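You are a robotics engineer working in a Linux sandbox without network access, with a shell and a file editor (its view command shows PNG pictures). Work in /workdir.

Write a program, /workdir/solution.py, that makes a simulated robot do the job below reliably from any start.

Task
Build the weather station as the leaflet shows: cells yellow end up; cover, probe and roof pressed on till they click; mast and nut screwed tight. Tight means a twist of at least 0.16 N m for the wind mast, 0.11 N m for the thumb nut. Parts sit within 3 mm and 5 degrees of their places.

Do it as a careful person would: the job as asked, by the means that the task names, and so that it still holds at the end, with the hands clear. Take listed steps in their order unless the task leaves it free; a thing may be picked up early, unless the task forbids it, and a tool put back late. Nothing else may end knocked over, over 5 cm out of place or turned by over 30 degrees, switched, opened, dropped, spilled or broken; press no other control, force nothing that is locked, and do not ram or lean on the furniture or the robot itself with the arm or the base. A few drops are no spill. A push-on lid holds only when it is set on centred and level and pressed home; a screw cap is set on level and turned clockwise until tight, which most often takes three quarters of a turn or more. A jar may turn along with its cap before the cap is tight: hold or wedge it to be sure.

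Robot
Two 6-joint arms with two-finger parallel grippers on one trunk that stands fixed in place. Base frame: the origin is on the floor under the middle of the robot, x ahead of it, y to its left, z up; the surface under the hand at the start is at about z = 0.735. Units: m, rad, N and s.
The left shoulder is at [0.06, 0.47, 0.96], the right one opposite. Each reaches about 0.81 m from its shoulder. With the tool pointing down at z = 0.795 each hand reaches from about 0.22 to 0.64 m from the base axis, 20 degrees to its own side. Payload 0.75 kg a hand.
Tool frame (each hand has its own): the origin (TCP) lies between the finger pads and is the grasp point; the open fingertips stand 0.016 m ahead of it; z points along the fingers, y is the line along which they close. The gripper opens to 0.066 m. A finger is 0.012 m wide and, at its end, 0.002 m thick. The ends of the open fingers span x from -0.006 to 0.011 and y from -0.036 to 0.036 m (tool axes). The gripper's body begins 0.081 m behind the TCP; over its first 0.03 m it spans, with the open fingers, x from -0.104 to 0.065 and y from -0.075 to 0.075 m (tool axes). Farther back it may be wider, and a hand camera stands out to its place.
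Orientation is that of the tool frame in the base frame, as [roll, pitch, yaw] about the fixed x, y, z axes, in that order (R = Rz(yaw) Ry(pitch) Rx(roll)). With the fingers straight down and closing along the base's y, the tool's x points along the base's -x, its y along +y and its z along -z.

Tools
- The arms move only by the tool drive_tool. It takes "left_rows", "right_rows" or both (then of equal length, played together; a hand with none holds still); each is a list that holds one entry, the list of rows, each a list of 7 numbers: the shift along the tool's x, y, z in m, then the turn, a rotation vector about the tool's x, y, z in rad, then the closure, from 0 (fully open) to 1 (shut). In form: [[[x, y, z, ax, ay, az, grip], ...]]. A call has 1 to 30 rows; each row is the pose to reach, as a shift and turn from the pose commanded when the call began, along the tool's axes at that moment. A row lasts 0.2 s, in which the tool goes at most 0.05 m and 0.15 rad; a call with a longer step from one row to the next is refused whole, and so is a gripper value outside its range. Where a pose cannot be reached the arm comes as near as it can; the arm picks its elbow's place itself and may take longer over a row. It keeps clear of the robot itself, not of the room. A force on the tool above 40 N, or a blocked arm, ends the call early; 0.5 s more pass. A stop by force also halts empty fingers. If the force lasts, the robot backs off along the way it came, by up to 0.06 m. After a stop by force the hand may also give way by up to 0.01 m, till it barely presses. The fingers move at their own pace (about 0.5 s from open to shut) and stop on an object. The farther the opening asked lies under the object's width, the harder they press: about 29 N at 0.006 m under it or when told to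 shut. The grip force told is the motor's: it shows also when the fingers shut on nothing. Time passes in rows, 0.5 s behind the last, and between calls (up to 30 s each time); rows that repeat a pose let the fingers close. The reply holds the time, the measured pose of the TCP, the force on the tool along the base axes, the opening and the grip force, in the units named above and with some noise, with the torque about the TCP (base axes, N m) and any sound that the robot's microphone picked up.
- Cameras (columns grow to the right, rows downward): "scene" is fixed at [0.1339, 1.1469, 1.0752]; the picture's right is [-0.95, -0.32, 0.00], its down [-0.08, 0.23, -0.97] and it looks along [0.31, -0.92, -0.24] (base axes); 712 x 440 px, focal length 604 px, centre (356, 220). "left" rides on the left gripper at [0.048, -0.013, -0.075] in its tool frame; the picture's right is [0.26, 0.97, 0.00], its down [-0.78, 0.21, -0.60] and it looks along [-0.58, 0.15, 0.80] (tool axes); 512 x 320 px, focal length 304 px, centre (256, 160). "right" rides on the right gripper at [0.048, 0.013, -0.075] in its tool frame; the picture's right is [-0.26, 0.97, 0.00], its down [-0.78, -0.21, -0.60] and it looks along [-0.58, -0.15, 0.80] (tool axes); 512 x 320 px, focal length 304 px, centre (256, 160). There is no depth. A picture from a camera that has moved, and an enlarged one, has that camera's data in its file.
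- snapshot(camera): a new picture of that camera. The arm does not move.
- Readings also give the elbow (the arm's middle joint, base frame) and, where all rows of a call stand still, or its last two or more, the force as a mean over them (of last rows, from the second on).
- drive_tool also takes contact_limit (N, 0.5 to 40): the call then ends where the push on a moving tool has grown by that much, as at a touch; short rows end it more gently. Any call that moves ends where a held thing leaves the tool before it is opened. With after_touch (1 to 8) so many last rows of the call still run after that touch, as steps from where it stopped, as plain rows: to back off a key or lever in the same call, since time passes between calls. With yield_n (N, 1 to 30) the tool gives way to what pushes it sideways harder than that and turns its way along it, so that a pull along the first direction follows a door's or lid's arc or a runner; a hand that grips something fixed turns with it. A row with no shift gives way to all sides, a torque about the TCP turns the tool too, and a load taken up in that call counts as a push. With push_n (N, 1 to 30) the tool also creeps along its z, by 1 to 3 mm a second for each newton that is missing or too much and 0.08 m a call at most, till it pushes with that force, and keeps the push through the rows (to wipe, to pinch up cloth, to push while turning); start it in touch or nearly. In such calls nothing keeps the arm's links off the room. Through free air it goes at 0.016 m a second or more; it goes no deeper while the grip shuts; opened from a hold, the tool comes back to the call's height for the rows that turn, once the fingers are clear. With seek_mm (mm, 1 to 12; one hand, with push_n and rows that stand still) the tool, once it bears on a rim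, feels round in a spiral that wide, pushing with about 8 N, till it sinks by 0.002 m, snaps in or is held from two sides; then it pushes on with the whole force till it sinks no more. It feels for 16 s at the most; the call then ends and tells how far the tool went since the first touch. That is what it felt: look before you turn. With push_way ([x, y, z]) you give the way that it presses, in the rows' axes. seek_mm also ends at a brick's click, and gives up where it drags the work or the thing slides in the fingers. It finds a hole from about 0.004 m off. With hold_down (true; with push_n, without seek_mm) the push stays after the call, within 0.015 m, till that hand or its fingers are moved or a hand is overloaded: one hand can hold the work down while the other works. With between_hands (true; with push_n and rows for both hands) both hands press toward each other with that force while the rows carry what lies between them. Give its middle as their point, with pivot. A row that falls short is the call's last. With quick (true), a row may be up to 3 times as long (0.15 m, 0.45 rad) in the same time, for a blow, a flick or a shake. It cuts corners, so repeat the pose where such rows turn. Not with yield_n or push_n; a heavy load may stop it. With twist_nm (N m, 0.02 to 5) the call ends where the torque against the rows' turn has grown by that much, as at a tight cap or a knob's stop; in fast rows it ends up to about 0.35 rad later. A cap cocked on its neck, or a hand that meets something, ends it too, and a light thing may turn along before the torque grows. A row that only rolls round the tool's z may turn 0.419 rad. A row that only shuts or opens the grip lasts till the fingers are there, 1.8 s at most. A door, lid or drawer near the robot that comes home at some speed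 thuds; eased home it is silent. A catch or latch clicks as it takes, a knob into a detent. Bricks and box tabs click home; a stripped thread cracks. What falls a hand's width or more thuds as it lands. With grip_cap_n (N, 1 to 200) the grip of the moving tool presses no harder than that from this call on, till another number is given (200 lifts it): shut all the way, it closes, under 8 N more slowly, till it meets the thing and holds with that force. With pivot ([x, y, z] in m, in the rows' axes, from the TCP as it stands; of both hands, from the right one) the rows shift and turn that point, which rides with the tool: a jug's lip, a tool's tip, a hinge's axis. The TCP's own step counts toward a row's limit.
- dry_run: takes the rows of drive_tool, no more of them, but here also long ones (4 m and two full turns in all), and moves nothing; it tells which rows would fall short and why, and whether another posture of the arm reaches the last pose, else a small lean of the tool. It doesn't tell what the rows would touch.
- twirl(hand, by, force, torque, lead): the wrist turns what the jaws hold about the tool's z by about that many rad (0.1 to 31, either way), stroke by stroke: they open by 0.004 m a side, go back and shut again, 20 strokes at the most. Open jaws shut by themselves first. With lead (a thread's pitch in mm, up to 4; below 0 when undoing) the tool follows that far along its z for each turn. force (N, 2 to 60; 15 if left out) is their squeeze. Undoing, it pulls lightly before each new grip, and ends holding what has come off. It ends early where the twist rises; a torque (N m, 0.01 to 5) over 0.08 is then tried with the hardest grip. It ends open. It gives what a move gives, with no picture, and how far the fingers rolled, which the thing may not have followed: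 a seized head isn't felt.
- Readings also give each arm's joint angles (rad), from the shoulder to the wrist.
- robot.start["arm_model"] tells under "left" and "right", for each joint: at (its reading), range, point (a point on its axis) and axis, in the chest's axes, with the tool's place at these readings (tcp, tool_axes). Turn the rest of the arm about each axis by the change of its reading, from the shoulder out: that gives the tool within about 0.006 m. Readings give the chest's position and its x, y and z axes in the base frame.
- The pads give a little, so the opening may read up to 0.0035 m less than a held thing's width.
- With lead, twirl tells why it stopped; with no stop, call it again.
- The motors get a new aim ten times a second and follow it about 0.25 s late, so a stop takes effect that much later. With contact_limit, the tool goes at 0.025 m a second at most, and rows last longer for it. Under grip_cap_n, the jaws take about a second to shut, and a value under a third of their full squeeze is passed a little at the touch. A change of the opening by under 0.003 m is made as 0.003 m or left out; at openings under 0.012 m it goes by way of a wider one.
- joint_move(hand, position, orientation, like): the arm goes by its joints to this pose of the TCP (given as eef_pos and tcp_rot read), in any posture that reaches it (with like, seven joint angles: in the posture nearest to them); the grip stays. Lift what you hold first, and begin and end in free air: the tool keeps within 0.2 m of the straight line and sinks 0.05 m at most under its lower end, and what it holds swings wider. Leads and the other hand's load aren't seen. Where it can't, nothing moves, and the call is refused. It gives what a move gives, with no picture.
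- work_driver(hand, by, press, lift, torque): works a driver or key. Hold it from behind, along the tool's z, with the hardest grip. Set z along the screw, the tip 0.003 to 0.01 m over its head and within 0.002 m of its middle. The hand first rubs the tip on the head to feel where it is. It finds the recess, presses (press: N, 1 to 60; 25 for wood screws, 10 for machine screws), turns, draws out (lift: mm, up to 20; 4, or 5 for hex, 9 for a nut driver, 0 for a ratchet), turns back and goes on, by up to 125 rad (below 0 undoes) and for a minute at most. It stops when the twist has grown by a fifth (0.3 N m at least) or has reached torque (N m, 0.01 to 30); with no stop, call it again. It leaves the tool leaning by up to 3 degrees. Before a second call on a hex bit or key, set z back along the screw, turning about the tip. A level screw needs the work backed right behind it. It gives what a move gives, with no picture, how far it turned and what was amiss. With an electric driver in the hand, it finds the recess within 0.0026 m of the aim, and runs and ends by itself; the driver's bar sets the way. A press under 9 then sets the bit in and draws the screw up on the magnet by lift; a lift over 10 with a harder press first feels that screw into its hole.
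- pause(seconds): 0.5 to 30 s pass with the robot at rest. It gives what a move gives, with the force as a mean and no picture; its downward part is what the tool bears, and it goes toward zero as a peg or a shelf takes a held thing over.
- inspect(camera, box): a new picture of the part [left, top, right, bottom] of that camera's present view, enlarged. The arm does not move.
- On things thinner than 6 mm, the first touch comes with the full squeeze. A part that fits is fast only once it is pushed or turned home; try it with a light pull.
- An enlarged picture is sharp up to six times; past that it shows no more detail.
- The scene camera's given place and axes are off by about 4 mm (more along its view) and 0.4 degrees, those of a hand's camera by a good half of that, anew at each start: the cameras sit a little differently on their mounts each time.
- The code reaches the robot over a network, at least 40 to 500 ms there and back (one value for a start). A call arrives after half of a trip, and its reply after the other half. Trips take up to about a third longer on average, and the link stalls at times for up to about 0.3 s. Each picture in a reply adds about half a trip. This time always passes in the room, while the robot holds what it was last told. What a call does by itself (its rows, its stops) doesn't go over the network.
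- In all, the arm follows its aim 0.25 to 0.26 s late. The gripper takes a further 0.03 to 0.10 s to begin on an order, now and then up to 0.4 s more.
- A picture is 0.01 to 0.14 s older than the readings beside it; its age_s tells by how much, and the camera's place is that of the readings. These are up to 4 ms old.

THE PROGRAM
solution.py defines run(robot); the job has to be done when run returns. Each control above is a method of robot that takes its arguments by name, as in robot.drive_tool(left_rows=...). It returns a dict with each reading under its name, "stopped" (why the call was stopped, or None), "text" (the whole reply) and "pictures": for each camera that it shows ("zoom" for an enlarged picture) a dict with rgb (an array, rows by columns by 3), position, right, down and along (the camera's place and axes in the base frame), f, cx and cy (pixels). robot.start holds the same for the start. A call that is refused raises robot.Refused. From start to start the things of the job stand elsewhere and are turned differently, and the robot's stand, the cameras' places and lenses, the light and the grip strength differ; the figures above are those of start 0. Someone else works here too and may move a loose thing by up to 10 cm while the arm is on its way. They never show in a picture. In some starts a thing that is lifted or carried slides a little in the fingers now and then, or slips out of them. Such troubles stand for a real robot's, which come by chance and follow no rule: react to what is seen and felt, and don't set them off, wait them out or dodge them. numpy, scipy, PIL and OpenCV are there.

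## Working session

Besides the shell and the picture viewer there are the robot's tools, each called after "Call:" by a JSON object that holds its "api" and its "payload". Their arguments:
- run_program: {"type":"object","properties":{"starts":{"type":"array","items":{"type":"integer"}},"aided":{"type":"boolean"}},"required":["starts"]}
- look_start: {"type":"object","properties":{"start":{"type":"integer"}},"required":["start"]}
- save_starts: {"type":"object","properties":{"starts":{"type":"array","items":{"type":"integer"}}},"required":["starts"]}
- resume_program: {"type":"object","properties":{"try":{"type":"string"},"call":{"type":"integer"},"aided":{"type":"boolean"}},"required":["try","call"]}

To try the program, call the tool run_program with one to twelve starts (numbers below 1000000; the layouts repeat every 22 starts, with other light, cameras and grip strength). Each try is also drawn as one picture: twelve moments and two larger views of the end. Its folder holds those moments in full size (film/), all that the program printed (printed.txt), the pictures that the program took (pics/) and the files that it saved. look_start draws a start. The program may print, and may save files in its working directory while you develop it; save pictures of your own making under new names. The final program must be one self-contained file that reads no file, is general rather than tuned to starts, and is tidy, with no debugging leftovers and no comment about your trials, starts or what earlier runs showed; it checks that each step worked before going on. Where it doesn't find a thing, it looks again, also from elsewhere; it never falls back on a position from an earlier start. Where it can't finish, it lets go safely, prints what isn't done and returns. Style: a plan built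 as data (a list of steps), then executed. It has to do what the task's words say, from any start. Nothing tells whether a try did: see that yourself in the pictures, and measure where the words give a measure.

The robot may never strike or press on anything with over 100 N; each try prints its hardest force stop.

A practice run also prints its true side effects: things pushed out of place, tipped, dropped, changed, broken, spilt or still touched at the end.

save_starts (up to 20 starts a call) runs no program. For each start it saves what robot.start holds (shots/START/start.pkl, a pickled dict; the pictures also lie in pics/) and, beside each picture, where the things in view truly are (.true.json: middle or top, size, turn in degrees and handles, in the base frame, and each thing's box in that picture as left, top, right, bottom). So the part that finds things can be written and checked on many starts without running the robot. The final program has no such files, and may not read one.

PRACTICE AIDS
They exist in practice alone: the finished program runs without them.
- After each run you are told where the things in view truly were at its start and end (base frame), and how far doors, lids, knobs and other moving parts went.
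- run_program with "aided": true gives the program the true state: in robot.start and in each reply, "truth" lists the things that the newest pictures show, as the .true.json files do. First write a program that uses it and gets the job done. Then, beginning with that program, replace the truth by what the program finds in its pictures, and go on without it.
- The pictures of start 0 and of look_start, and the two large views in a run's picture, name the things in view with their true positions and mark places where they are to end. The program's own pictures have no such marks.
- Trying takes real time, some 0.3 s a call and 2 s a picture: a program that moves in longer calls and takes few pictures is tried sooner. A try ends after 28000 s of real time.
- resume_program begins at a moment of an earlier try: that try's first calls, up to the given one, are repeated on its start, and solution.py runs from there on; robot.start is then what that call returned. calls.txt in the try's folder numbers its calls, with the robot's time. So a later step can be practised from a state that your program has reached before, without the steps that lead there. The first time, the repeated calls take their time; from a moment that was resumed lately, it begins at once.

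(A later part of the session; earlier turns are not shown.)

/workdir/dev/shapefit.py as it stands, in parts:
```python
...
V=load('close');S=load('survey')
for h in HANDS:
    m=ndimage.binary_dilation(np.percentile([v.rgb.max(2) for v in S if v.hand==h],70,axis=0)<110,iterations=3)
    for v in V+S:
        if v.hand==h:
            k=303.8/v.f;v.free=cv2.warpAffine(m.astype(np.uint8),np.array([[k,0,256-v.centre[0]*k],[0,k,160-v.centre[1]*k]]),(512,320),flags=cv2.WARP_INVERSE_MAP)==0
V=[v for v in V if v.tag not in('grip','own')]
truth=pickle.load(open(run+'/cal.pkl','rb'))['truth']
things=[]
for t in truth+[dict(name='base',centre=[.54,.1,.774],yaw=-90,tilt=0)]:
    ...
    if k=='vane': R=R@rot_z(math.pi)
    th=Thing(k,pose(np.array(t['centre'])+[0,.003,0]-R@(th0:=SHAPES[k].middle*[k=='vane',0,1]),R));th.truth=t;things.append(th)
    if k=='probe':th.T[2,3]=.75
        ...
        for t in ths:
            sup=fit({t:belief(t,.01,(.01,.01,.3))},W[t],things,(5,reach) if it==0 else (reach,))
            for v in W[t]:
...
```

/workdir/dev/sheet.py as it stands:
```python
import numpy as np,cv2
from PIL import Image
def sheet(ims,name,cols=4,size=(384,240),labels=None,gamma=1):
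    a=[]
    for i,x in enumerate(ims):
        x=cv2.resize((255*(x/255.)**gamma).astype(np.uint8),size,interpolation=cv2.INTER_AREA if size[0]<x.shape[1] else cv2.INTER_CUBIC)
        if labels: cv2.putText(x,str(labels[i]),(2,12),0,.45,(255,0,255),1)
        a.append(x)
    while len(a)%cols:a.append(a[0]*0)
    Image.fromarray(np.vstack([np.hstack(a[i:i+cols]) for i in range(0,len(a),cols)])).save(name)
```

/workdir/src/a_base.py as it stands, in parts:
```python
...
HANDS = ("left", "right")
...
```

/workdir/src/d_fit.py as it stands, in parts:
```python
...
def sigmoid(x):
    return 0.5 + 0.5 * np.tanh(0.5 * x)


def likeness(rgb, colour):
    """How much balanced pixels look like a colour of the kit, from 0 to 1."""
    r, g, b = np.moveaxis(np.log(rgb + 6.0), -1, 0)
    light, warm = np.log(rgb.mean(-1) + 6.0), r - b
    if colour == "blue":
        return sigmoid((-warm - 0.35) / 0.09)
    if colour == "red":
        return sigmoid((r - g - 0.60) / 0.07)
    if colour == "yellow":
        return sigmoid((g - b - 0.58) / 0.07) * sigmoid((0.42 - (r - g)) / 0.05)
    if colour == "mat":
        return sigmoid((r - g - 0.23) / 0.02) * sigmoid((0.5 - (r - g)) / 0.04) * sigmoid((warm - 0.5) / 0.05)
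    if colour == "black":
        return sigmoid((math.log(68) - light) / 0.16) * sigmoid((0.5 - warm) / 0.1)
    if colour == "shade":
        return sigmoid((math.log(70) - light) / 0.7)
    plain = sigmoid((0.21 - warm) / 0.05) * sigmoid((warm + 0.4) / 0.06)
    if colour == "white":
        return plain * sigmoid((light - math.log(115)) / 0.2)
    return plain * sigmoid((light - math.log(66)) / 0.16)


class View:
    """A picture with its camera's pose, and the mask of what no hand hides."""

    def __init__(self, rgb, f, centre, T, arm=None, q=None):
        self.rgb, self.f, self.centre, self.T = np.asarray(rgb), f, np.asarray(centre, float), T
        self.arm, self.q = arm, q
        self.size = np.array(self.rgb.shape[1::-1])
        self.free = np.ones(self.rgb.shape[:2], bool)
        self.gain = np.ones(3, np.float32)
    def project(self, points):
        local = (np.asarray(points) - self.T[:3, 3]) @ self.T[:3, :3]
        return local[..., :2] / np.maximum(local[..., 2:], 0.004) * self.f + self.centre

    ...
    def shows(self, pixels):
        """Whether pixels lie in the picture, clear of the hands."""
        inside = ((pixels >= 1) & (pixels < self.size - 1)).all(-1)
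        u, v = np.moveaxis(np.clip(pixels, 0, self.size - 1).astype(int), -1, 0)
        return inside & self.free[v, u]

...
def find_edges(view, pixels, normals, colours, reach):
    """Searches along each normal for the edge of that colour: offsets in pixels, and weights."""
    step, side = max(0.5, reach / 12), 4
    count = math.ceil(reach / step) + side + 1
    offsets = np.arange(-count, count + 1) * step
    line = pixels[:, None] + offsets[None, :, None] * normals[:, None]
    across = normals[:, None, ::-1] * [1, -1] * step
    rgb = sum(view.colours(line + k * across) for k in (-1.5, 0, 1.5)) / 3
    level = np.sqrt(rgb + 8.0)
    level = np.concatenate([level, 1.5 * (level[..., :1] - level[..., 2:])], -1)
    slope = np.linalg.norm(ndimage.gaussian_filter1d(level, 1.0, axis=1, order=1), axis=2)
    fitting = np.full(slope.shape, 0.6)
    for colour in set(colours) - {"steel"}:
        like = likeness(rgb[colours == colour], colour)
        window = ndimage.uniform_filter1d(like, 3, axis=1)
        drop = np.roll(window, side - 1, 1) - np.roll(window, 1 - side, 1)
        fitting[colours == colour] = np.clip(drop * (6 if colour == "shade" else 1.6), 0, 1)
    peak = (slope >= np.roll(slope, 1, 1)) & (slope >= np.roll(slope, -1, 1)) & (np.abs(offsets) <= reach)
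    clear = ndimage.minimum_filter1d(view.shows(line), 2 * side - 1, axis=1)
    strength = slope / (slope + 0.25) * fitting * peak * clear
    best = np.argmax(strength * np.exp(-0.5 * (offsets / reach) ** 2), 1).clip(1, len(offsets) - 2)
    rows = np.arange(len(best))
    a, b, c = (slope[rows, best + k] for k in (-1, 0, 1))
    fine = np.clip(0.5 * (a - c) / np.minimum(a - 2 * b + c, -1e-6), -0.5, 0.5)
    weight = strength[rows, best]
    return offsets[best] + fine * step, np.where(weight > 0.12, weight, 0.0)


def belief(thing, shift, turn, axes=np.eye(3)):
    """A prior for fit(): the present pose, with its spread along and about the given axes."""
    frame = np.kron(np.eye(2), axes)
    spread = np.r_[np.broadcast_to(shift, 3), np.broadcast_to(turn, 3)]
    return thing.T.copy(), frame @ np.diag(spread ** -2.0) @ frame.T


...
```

View /workdir/pics/a.png

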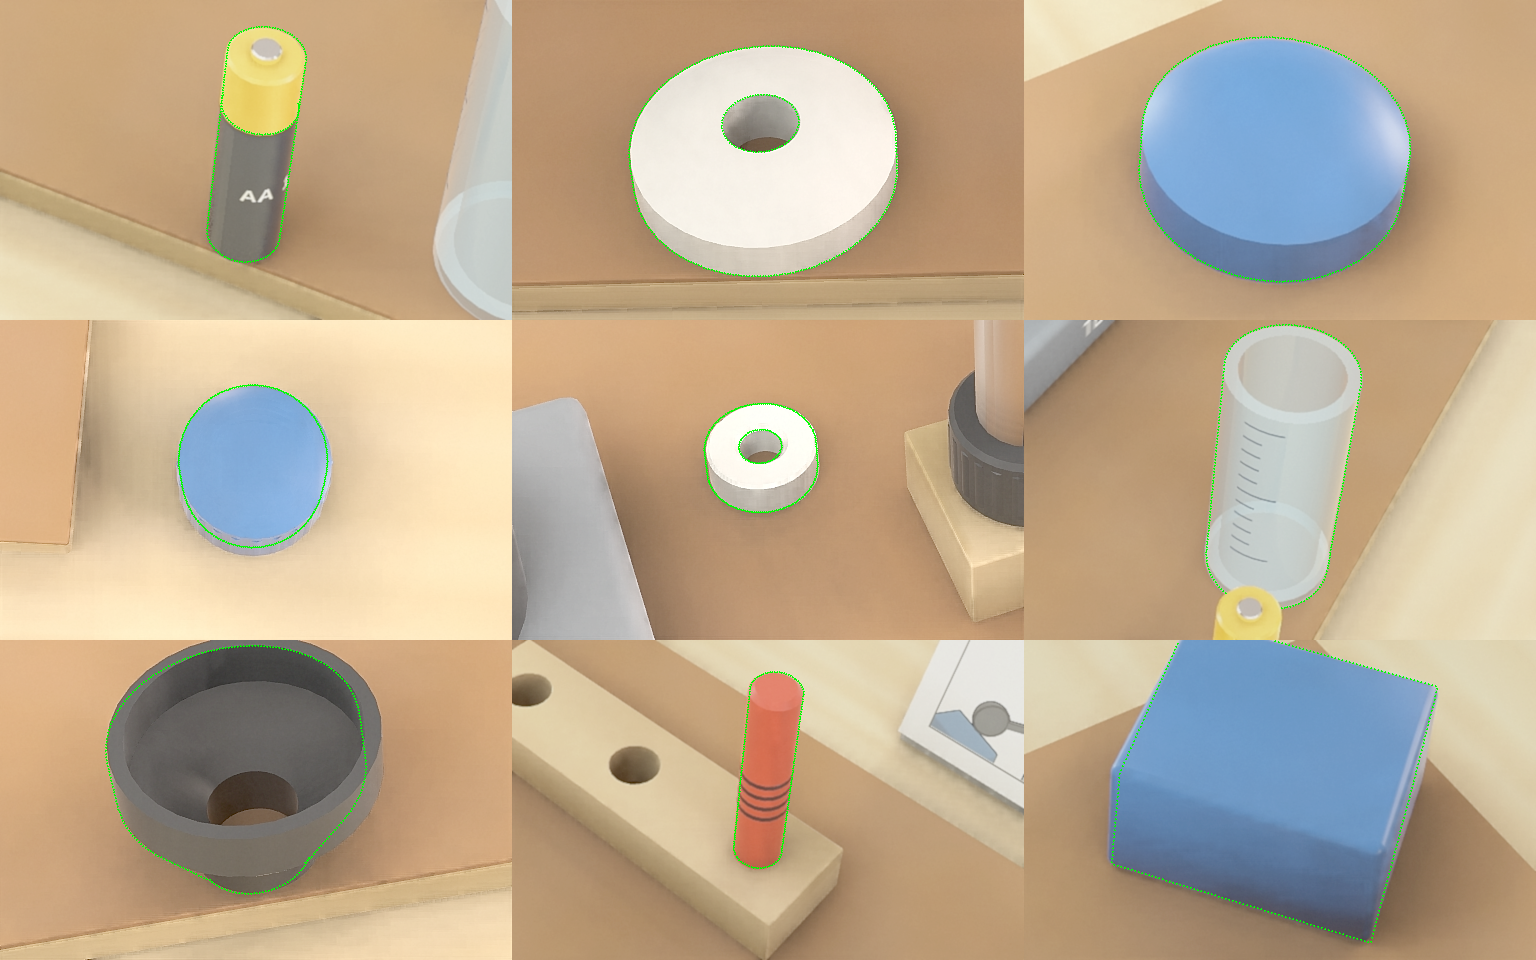

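```bash
cd /workdir; python3 - <<'E'
s=open('src/d_fit.py').read()
a=s.index('    fitting = np.full(slope.shape, 0.6)');b=s.index('    peak = (slope')
s=s[:a]+'''    fitting = np.full(slope.shape, 0.6)
    for colour in set(colours) - {"steel"}:
        smooth = ndimage.uniform_filter1d(rgb[colours == colour], 3, axis=1)
        cue, like = contrast_cues(smooth, colour), likeness(smooth, colour)
        drop = (np.roll(cue, side - 1, 2) - np.roll(cue, 1 - side, 2)).max(0).clip(0, 1)
        fitting[colours == colour] = drop * (0.35 + 0.65 * np.roll(like, side - 1, 1)) \\
            * (1 - 0.7 * np.roll(like, 1 - side, 1))
'''+s[b:]
s=s.replace('''class View:''','''def contrast_cues(rgb, colour):
    """Measures that fall by about 1 where a part of this colour gives way to its background."""
    r, g, b = np.moveaxis(np.log(rgb + 6.0), -1, 0)
    light, warm = np.log(rgb.mean(-1) + 6.0), r - b
    return np.array({"blue": [-warm / 0.3], "red": [(r - g) / 0.25], "yellow": [(g - b) / 0.25],
                     "black": [-(light + 0.6 * warm) / 0.5], "shade": [-light / 0.25],
                     "white": [-abs(warm) / 0.15, light / 0.4], "grey": [-abs(warm) / 0.2, light / 0.7],
                     "mat": [(r - g) / 0.12, -light / 0.4]}[colour])


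class View:''')
s=s.replace('''        return sigmoid((math.log(70) - light) / 0.7)''','''        return np.full(light.shape, 0.6)''')
s=s.replace("np.where(weight > 0.12, weight, 0.0)","np.where(weight > 0.08, weight, 0.0)")
open('src/d_fit.py','w').write(s)
s=open('dev/shapefit.py').read()
s=s.replace("V=[v for v in V if v.tag not in","""for h in HANDS:
    cs=[v.rgb[v.free&(likeness(v.rgb*1.,'mat')>.5)] for v in S if v.hand==h];g=np.array([134,95,62])/np.median(np.vstack(cs),0)
    for v in V+S:
        if v.hand==h:v.gain=g
    if 'expo' in sys.argv:
        for p in([.46,.1,.749],[.46,.3,.749],[.46,-.25,.749]):print([int(v.rgb[int(u[1]),int(u[0]),0]) for v in V+S if v.hand==h and v.shows(u:=v.project(np.array(p)))])
if 'expo' in sys.argv:sys.exit()
V=[v for v in V if v.tag not in""").replace("[0,.003,0]","[0,.0005,.005]").replace("=.75\n","=.755\n").replace("=.749\n","=.754\n")
s=s.replace("belief(t,.01,(.01,.01,.3))","belief(t,(.01,.01,.01),(.01,.01,.3))")
open('dev/shapefit.py','w').write(s)
E
python3 dev/shapefit.py expo; python3 dev/shapefit.py  nut ring tube funnel cover mast rotor vane base
```

```text
[118, 127, 143, 121, 120, 121, 133, 132, 116, 128, 122, 129, 120]
[164, 134, 139, 141, 133, 133, 126]
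[122, 130, 150, 126, 122, 39, 124, 122, 121, 124, 126, 130, 138, 137, 123]
[153, 179, 174, 174, 121, 53, 34, 166, 170, 174, 186]
[200, 155, 178, 170, 161, 173, 175, 196, 193, 195, 187, 196, 180, 180, 185, 196]
[185, 185, 172, 184, 167, 172, 182]
nut [13.03 13.17 11.   16.  ] (0.9746376811594203, 269) [array([  0.5,   0.2, 738.4])]
ring [11.11  6.38  4.27] (0.9931350114416476, 434) [array([  0.3,   0.4, 749.1])]
tube [17.08 69.39] (1.0, 185) [array([  0.2,   0.2, 747.6])]
funnel [13.5   8.53 17.73 13.   26.03 20.77 30.29] (0.8947368421052632, 204) [array([  0.8,   0. , 748.4])]
1 0
cover [22.9  13.17 55.07] (0.8697916666666666, 167) [array([-18.1,  21.9, 764.9])]
mast [ 13.68  10.08  25.93   9.08  97.52   3.96 167.07   3.   169.41] (0.9293598233995585, 842) [array([  0.2,   0.4, 754. ])]
1 0
rotor [10.64 29.23 13.8  13.23 50.14  1.68 -1.16] (0.95703125, 1470) [array([  1.6, -12.8, 748.5])]
vane [ 11.01  22.7    4.45   2.23  43.13  59.73  77.96   4.8  -51.65 -68.57 -88.07 -81.73   0.73  12.62  38.98] (0.8381330685203575, 844) [array([  6.3,   0.3, 748.9])]
base [ 149.84   42.2    22.24    1.84 -110.02   14.71   33.34  -34.88   19.53   10.31   55.5    35.09   14.74   33.31  110.22   21.37   39.49    9.27    3.05    7.24    3.87] (0.9320987654320988, 1510) [array([ -0.2,   0.6, 752.6])]
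```

View /workdir/pics/a.png

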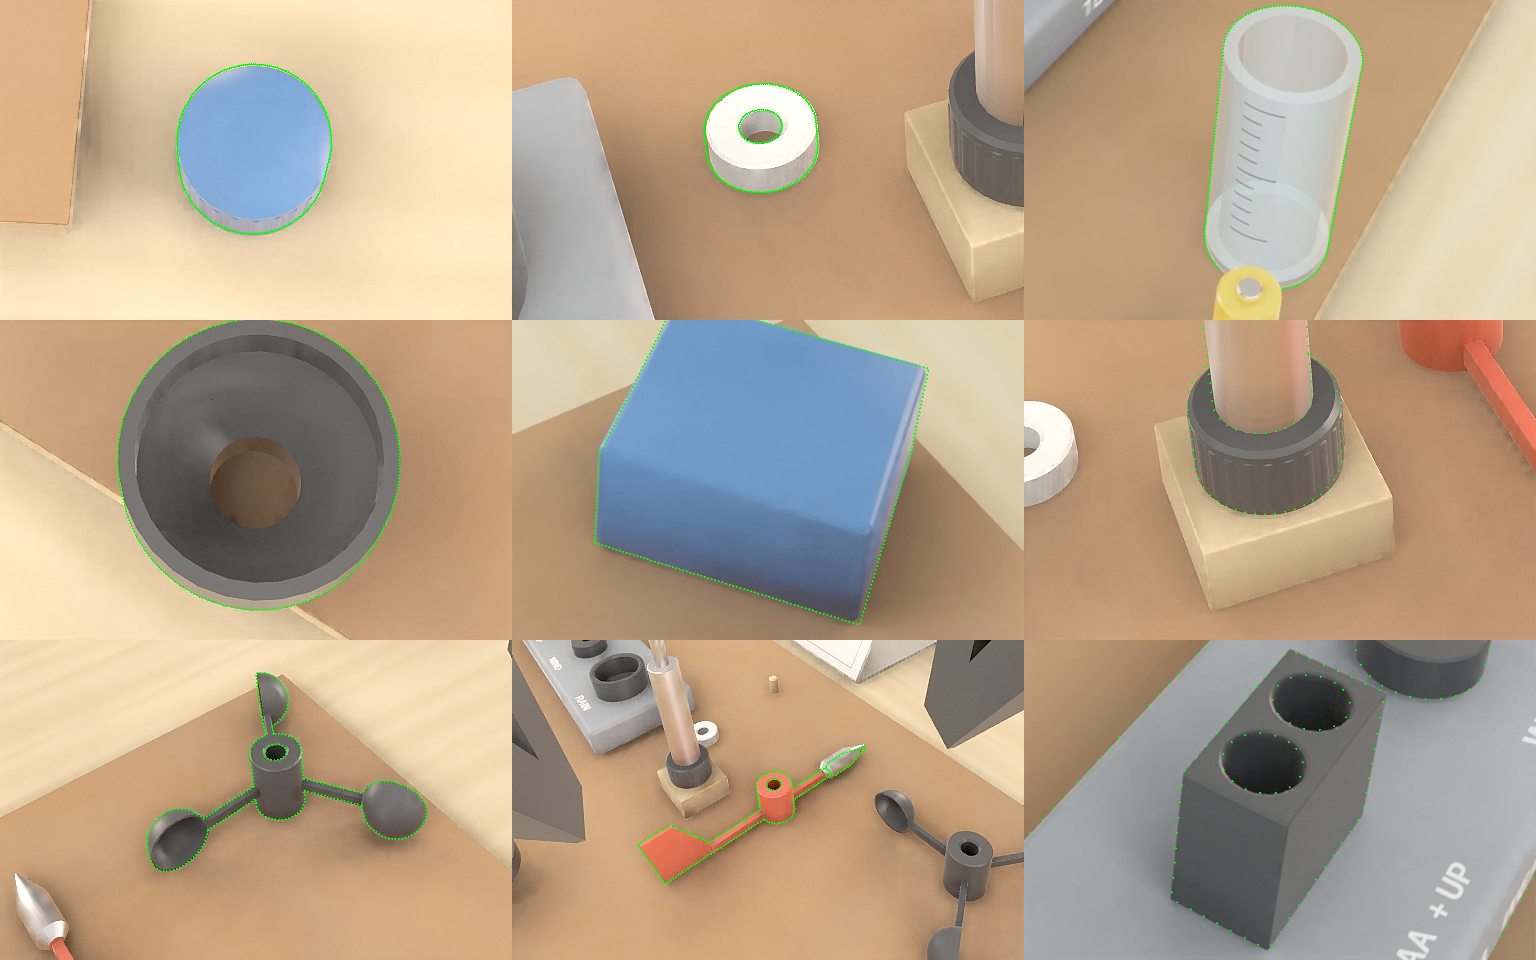

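```bash
cd /workdir && ls -la . src dev runs && cat src/a_base.py
```

```text
.:
total 60
drwxr-xr-x  8 agent agent  4096 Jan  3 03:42 .
drwxr-xr-x 22 root  root   4096 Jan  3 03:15 ..
drwxr-xr-x  2 agent agent  4096 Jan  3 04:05 dev
drwxr-xr-x  2 agent agent  4096 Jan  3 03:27 pics
drwxr-xr-x 16 agent agent  4096 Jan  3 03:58 runs
drwxr-xr-x 22 agent agent  4096 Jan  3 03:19 shots
-rw-r--r--  1 agent agent 15420 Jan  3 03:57 solution.py
drwxr-xr-x  2 agent agent  4096 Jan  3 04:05 src
drwxr-xr-x  3 agent agent  4096 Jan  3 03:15 start0
-rw-r--r--  1 agent agent  1007 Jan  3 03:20 t1.py
-rw-r--r--  1 agent agent   621 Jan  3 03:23 t2.py

dev:
total 72
drwxr-xr-x 2 agent agent 4096 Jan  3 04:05 .
drwxr-xr-x 8 agent agent 4096 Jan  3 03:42 ..
-rw-r--r-- 1 agent agent 1272 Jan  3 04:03 col.py
-rw-r--r-- 1 agent agent 1075 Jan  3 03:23 e1.py
-rw-r--r-- 1 agent agent 1660 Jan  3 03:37 e2.py
-rw-r--r-- 1 agent agent 2257 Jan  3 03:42 e3.py
-rw-r--r-- 1 agent agent  404 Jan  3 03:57 e4.py
-rw-r--r-- 1 agent agent 2781 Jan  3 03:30 fit1.py
-rw-r--r-- 1 agent agent 3791 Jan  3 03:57 found.py
-rw-r--r-- 1 agent agent  901 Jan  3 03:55 grip.py
-rw-r--r-- 1 agent agent  720 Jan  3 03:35 kin.py
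-rw-r--r-- 1 agent agent 1453 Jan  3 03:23 lib0.py
-rw-r--r-- 1 agent agent 1225 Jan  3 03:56 ortho.py
-rw-r--r-- 1 agent agent 4392 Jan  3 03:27 sfm.py
-rw-r--r-- 1 agent agent 6877 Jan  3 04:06 shapefit.py
-rw-r--r-- 1 agent agent  519 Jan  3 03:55 sheet.py

runs:
total 64
drwxr-xr-x 16 agent agent 4096 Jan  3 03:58 .
drwxr-xr-x  8 agent agent 4096 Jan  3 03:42 ..
drwxr-xr-x  4 agent agent 4096 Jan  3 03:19 002_start0
drwxr-xr-x  4 agent agent 4096 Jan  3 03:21 003_start0
drwxr-xr-x  4 agent agent 4096 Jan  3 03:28 004_start0
drwxr-xr-x  4 agent agent 4096 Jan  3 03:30 004_start1
drwxr-xr-x  4 agent agent 4096 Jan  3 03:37 005_start0
drwxr-xr-x  4 agent agent 4096 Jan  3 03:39 006_start0
drwxr-xr-x  4 agent agent 4096 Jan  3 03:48 007_start1
drwxr-xr-x  4 agent agent 4096 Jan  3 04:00 008_start0
drwxr-xr-x  4 agent agent 4096 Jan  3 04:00 008_start11
drwxr-xr-x  4 agent agent 4096 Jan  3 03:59 008_start14
drwxr-xr-x  4 agent agent 4096 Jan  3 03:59 008_start16
drwxr-xr-x  4 agent agent 4096 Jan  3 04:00 008_start18
drwxr-xr-x  4 agent agent 4096 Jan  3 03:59 008_start2
drwxr-xr-x  4 agent agent 4096 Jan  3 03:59 008_start7

src:
total 40
drwxr-xr-x 2 agent agent  4096 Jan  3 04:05 .
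drwxr-xr-x 8 agent agent  4096 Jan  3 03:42 ..
-rw-r--r-- 1 agent agent  5173 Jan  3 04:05 a_base.py
-rw-r--r-- 1 agent agent  3103 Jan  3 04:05 b_shapes.py
-rw-r--r-- 1 agent agent  6069 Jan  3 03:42 c_calib.py
-rw-r--r-- 1 agent agent 11649 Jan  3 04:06 d_fit.py
"""Builds the weather station of the leaflet with two arms.

The hands first survey the table; the same pictures calibrate both arms.  Every
part is a small solid model that is fitted to the pictures, whether it lies on
the table, sits in a hand or is already in place.  PLAN lists the steps.

Poses are 4x4 matrices in the calibrated base frame; units are m, rad, N and s.
"""
import functools
import itertools
import math
from dataclasses import dataclass, field

import cv2
import numpy as np
from scipy import ndimage
from scipy.spatial import ConvexHull, cKDTree
from scipy.spatial.transform import Rotation

MM = 0.001
DEG = math.pi / 180
UP = np.array([0.0, 0.0, 1.0])
HANDS = ("left", "right")


class Trouble(Exception):
    """A step did not work out; the message says why."""


# ------------------------------------------------------------------ geometry

def rot_x(a):
    c, s = math.cos(a), math.sin(a)
    return np.array([[1, 0, 0], [0, c, -s], [0, s, c]])


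def rot_y(a):
    c, s = math.cos(a), math.sin(a)
    return np.array([[c, 0, s], [0, 1, 0], [-s, 0, c]])


def rot_z(a):
    c, s = math.cos(a), math.sin(a)
    return np.array([[c, -s, 0], [s, c, 0], [0, 0, 1]])


def rot(vector):
    return cv2.Rodrigues(np.asarray(vector, float))[0]


def rotvec(matrix):
    return Rotation.from_matrix(matrix).as_rotvec()


def pose(position=(0, 0, 0), rotation=None):
    T = np.eye(4)
    T[:3, 3] = position
    if rotation is not None:
        T[:3, :3] = rotation
    return T


def inv(T):
    return pose(-T[:3, :3].T @ T[:3, 3], T[:3, :3].T)


def apply(T, points):
    return np.asarray(points) @ T[:3, :3].T + T[:3, 3]


def shifted(T, shift):
    return pose(T[:3, 3] + shift, T[:3, :3])


def turned(T, vector, about):
    """T turned by a rotation vector about a point."""
    R = rot(vector)
    return pose(about + R @ (T[:3, 3] - about), R @ T[:3, :3])


def between(A, B, share):
    turn = rotvec(B[:3, :3] @ A[:3, :3].T)
    return pose(A[:3, 3] + share * (B[:3, 3] - A[:3, 3]), rot(share * turn) @ A[:3, :3])


def difference(A, B):
    """The shift and the turn that lead from pose A to pose B."""
    return np.r_[B[:3, 3] - A[:3, 3], rotvec(B[:3, :3] @ A[:3, :3].T)]


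def norm(v):
    return float(np.linalg.norm(v))


def unit(v):
    return np.asarray(v, float) / max(norm(v), 1e-12)


def swing(a, b):
    """The shortest rotation vector that takes direction a to direction b."""
    axis = np.cross(a, b)
    if norm(axis) < 1e-9:
        axis = np.cross(a, [0.6, 0.8, 0.0]) if np.dot(a, b) < 0 else axis
    return unit(axis) * math.atan2(norm(np.cross(a, b)), np.dot(a, b))


def wrap(angle):
    return (angle + math.pi) % (2 * math.pi) - math.pi


def heading(v):
    return math.atan2(v[1], v[0])


def lean(T):
    """The angle between a pose's z axis and the vertical."""
    return math.acos(np.clip(T[2, 2], -1, 1))


def pointing(azimuth, tilt=0.0, roll=0.0):
    """Tool axes: fingers down, then tipped by `tilt` toward `azimuth`."""
    return rot_z(azimuth) @ rot_y(math.pi - tilt) @ rot_z(roll)


def skew(v):
    S = np.zeros(v.shape[:-1] + (3, 3))
    S[..., 0, 1], S[..., 0, 2], S[..., 1, 2] = -v[..., 2], v[..., 1], -v[..., 0]
    return S - np.swapaxes(S, -1, -2)


# ---------------------------------------------------------------- kinematics

UPPER_ARM, FOREARM, WRIST, ELBOW_OFFSET = 0.30594, 0.3, 0.1997, 0.1974
# The part of each joint's range that is used; it keeps off the singular postures.
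JOINT_LOW = np.array([-2.4, -1.2, 0.30, -2.3, 0.20, -2.95])
JOINT_HIGH = np.array([2.4, 1.19, 2.7, 2.3, 2.12, 2.95])
FULL_OPENING = 0.066


def arm_points(shoulder, q):
    """Elbow, wrist centre and forearm axes at joint angles q."""
    A, upper, fore = rot_z(q[0]), q[1] + ELBOW_OFFSET, q[1] + q[2]
    elbow = shoulder + UPPER_ARM * A @ [math.sin(upper), 0, math.cos(upper)]
    wrist = elbow + FOREARM * A @ [math.sin(fore), 0, math.cos(fore)]
    return elbow, wrist, A @ rot_y(fore)


def forward(shoulder, q):
    _, wrist, R = arm_points(shoulder, q)
    R = R @ rot_z(q[3]) @ rot_y(q[4]) @ rot_z(q[5])
    return pose(wrist + WRIST * R[:, 2], R)


def inverse(shoulder, T):
    """Elbow-up joint angles; beyond its reach the arm comes out straight."""
    x, y, z = T[:3, 3] - WRIST * T[:3, 2] - shoulder
    out, span = math.hypot(x, y), math.sqrt(x * x + y * y + z * z)
    cosine = (UPPER_ARM ** 2 + span ** 2 - FOREARM ** 2) / (2 * UPPER_ARM * span)
    upper = math.atan2(out, z) - math.acos(max(-1.0, min(1.0, cosine)))
    fore = math.atan2(out - UPPER_ARM * math.sin(upper), z - UPPER_ARM * math.cos(upper))
    base = math.atan2(y, x)
    M = (rot_z(base) @ rot_y(fore)).T @ T[:3, :3]
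    return np.array([base, upper - ELBOW_OFFSET, fore - upper + ELBOW_OFFSET,
                     math.atan2(M[1, 2], M[0, 2]), math.acos(max(-1.0, min(1.0, M[2, 2]))),
                     math.atan2(M[2, 1], -M[2, 0])])


def joint_margin(q):
    return float(min((q - JOINT_LOW).min(), (JOINT_HIGH - q).min()))


def camera_pose(picture):
    axes = np.array([picture["right"], picture["down"], picture["along"]], float).T
    u, _, vt = np.linalg.svd(axes)
    return pose(picture["position"], u @ vt)
```

```bash
cd /workdir && cat src/b_shapes.py src/c_calib.py
```

```text
# -------------------------------------------------------------------- shapes

class Piece:
    """A convex solid, or (with `facing`) a flat mark seen from that side only."""

    def __init__(self, points, colour, facing=None):
        self.points, self.colour, self.facing = np.asarray(points, float), colour, facing
        self.middle = (self.points.min(0) + self.points.max(0)) / 2
        self.radius = np.linalg.norm(self.points - self.middle, axis=1).max()
        if facing is None:
            self.hull = ConvexHull(self.points)
            self.planes = np.unique(np.round(self.hull.equations, 6), axis=0)

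    def entry(self, origin, rays):
        """How far along each ray the solid begins; infinite where the ray misses it."""
        slope = rays @ self.planes[:, :3].T
        slope[np.abs(slope) < 1e-12] = 1e-12
        depth = -(self.planes[:, :3] @ origin + self.planes[:, 3]) / slope
        near, far = np.where(slope < 0, depth, 0).max(1), np.where(slope > 0, depth, np.inf).min(1)
        return np.where(near < far, near, np.inf)

    def skin(self, spacing):
        """Points spread over the surface."""
        points = []
        for a, b, c in self.points[self.hull.simplices]:
            n, m = (math.ceil(norm(side) / spacing) + 1 for side in (b - a, c - a))
            u, v = np.meshgrid(np.linspace(0, 1, n), np.linspace(0, 1, m))
            inside = u + v <= 1 + 1e-9
            points.append(a + np.outer(u[inside], b - a) + np.outer(v[inside], c - a))
        points = np.vstack(points)
        return points[np.unique(np.round(points / spacing), axis=0, return_index=True)[1]]


def circle(radius, z, sides=40):
    a = np.linspace(0, 2 * math.pi, sides, endpoint=False)
    return np.c_[radius * np.cos(a), radius * np.sin(a), np.full(sides, z)]


def lathe(colour, *profile, at=(0, 0, 0), axes=np.eye(3), sides=40):
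    """A turned piece from (radius, height) pairs; all in mm."""
    return Piece((np.vstack([circle(r, z, sides) for r, z in profile]) @ axes.T + at) * MM, colour)


def block(colour, xs, ys, zs, axes=np.eye(3)):
    return Piece(np.array(list(itertools.product(xs, ys, zs))) @ axes.T * MM, colour)


def hole(radius, z, at=(0, 0, 0), facing=1):
    return Piece((circle(radius, z, 24) + at) * MM, "shade", facing * UP)


class Shape:
    def __init__(self, *pieces):
        self.pieces = pieces
        self.solids = [p for p in pieces if p.facing is None]
        self.points = np.vstack([p.points for p in self.solids])
        self.middle = (self.points.min(0) + self.points.max(0)) / 2
        self.radius = np.linalg.norm(self.points - self.middle, axis=1).max()
        self.height = self.points[:, 2].max()

    def skin(self):
        spacing = 2.5 * MM if self.radius < 0.2 else 8 * MM
        return np.vstack([p.skin(spacing) for p in self.solids])


@dataclass(eq=False)
class Thing:
    kind: str
    T: np.ndarray
    done: bool = False

    @property
    def shape(self):
        return SHAPES[self.kind]

    @property
    def middle(self):
        return apply(self.T, self.shape.middle)


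# --------------------------------------------------------------- calibration

def find_tracks(views):
    """Features that several views share, as lists of (view index, ray)."""
    sift, found = cv2.SIFT_create(nfeatures=700, contrastThreshold=0.025), []
    for view in views:
        grey = cv2.cvtColor(view.rgb, cv2.COLOR_RGB2GRAY)
        grey = cv2.resize(grey, None, fx=2, fy=2, interpolation=cv2.INTER_CUBIC)
        free = cv2.resize(view.free.astype(np.uint8), grey.shape[::-1])
        keys, traits = sift.detectAndCompute(grey, cv2.erode(free, np.ones((13, 13))))
        pixels = (np.array([k.pt for k in keys]).reshape(-1, 2) + 0.25) / 2
        found.append(((pixels - view.centre) / view.f, traits))
    parent, matcher = {}, cv2.BFMatcher()

    def root(node):
        while parent.setdefault(node, node) != node:
            parent[node] = node = parent[parent[node]]
        return node

    for i, j in itertools.combinations(range(len(views)), 2):
        (rays_i, traits_i), (rays_j, traits_j) = found[i], found[j]
        if min(len(rays_i), len(rays_j)) < 15 or views[i].T[:3, 2] @ views[j].T[:3, 2] < 0.7:
            continue
        pairs = np.array([(a.queryIdx, a.trainIdx) for a, b in matcher.knnMatch(traits_i, traits_j, k=2)
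                          if a.distance < 0.65 * b.distance])
        if len(pairs) < 12:
            continue
        _, good = cv2.findEssentialMat(rays_i[pairs[:, 0]], rays_j[pairs[:, 1]], np.eye(3),
                                       cv2.RANSAC, 0.995, 0.7 / views[i].f)
        if good is not None and good.sum() >= 10:
            for a, b in pairs[good.ravel() > 0]:
                parent[root((i, a))] = root((j, b))
    groups = {}
    for node in list(parent):
        groups.setdefault(root(node), []).append(node)
    return [[(i, found[i][0][k]) for i, k in group] for group in groups.values()
            if 3 <= len(group) == len({i for i, _ in group})]


def triangulate(rays):
    """The point nearest to (origin, direction) rays."""
    A, b = np.eye(3) * 1e-9, np.zeros(3)
    for origin, direction in rays:
        M = np.eye(3) - np.outer(unit(direction), unit(direction))
        A, b = A + M, b + M @ origin
    return np.linalg.solve(A, b)


def calibrate(arms, views):
    """Bundle adjustment: finds each arm's joint offsets and its camera's seat."""
    tracks = find_tracks(views)
    points = np.array([triangulate([(views[i].T[:3, 3], views[i].T[:3, :3] @ np.r_[ray, 1]) for i, ray in t])
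                       for t in tracks]).reshape(-1, 3)
    keep = (points[:, 2] > 0.6) & (points[:, 2] < 1.1) & (np.abs(points[:, :2]).max(1) < 1.2)
    tracks, points = [t for t, k in zip(tracks, keep) if k], points[keep]
    if len(tracks) < 100:
        raise Trouble("the survey pictures share too few features to calibrate the arms")
    of_view = np.array([i for t in tracks for i, _ in t])
    of_point = np.array([j for j, t in enumerate(tracks) for _ in t])
    seen = np.array([ray for t in tracks for _, ray in t])
    n, m, f = len(views), len(tracks), views[0].f
    cameras = np.array([view.T for view in views])
    spread = np.r_[0.02, 0.02, 0.02, 0.06, 0.06, [0.005] * 3, 0.006, 0.006, 0.1]
    errors = np.zeros((len(arms), len(spread)))
    stiffness = np.r_[[0.3 * MM] * 3, [0.05 * DEG] * 3] ** -2.0
    size = 6 * n + errors.size

    for turn in range(30):
        R, offset = cameras[of_view, :3, :3], points[of_point] - cameras[of_view, :3, 3]
        local = np.einsum("nji,nj->ni", R, offset)
        miss = (local[:, :2] / local[:, 2:] - seen) * f
        weight = 1 / (1 + (miss ** 2).sum(1) / max(0.4, 12 * 0.78 ** turn) ** 2) / 0.5 ** 2
        lens = np.zeros((len(seen), 2, 3))
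        lens[:, 0, 0] = lens[:, 1, 1] = f / local[:, 2]
        lens[:, :, 2] = -f * local[:, :2] / local[:, 2:] ** 2
        by_point = lens @ R.transpose(0, 2, 1)
        by_camera = np.concatenate([-by_point, by_point @ skew(offset)], 2)
        wp = by_point.transpose(0, 2, 1) * weight[:, None, None]
        wc = by_camera.transpose(0, 2, 1) * weight[:, None, None]
        Hp, gp, mixed = np.tile(100 * np.eye(3), (m, 1, 1)), np.zeros((m, 3)), np.zeros((n, m, 6, 3))
        np.add.at(Hp, of_point, wp @ by_point)
        np.add.at(gp, of_point, (wp @ miss[..., None])[..., 0])
        mixed[of_view, of_point] = wc @ by_point
        Hp = np.linalg.inv(Hp)
        reduced = (mixed @ Hp).transpose(0, 2, 1, 3).reshape(6 * n, -1)
        mixed = mixed.transpose(0, 2, 1, 3).reshape(6 * n, -1)
        H, g = np.zeros((size, size)), np.zeros(size)
        H[:6 * n, :6 * n], g[:6 * n] = -reduced @ mixed.T, -reduced @ gp.ravel()
        H[6 * n:, 6 * n:] = np.diag(np.tile(spread ** -2.0, len(arms)))
        g[6 * n:] = (errors / spread ** 2).ravel()
        for i, view in enumerate(views):
            own, mine, a = np.arange(6 * i, 6 * i + 6), of_view == i, arms.index(view.arm)
            H[np.ix_(own, own)] += (wc[mine] @ by_camera[mine]).sum(0)
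            g[own] += (wc[mine] @ miss[mine][..., None]).sum(0).ravel()
            model = view.arm.camera_at(view.q, errors[a])
            slopes = [difference(model, view.arm.camera_at(view.q, errors[a] + d)) / 1e-4
                      for d in 1e-4 * np.eye(len(spread))]
            J = np.c_[np.eye(6), -np.array(slopes).T]
            both = np.r_[own, 6 * n + a * len(spread) + np.arange(len(spread))]
            H[np.ix_(both, both)] += J.T * stiffness @ J
            g[both] += J.T * stiffness @ difference(model, cameras[i])
        step = -np.linalg.solve(H, g)
        points -= (Hp @ (gp + (mixed.T @ step[:6 * n]).reshape(m, 3))[..., None])[..., 0]
        errors += step[6 * n:].reshape(errors.shape)
        for T, d in zip(cameras, step[:6 * n].reshape(n, 6)):
            T[:] = pose(T[:3, 3] + d[:3], rot(d[3:]) @ T[:3, :3])
    if np.median(np.linalg.norm(miss, axis=1)) > 0.8:
        raise Trouble("the arms' calibration did not settle")
    for arm, error in zip(arms, errors):
        arm.errors = error
    for view, T in zip(views, cameras):
        view.T = T
    return points
```

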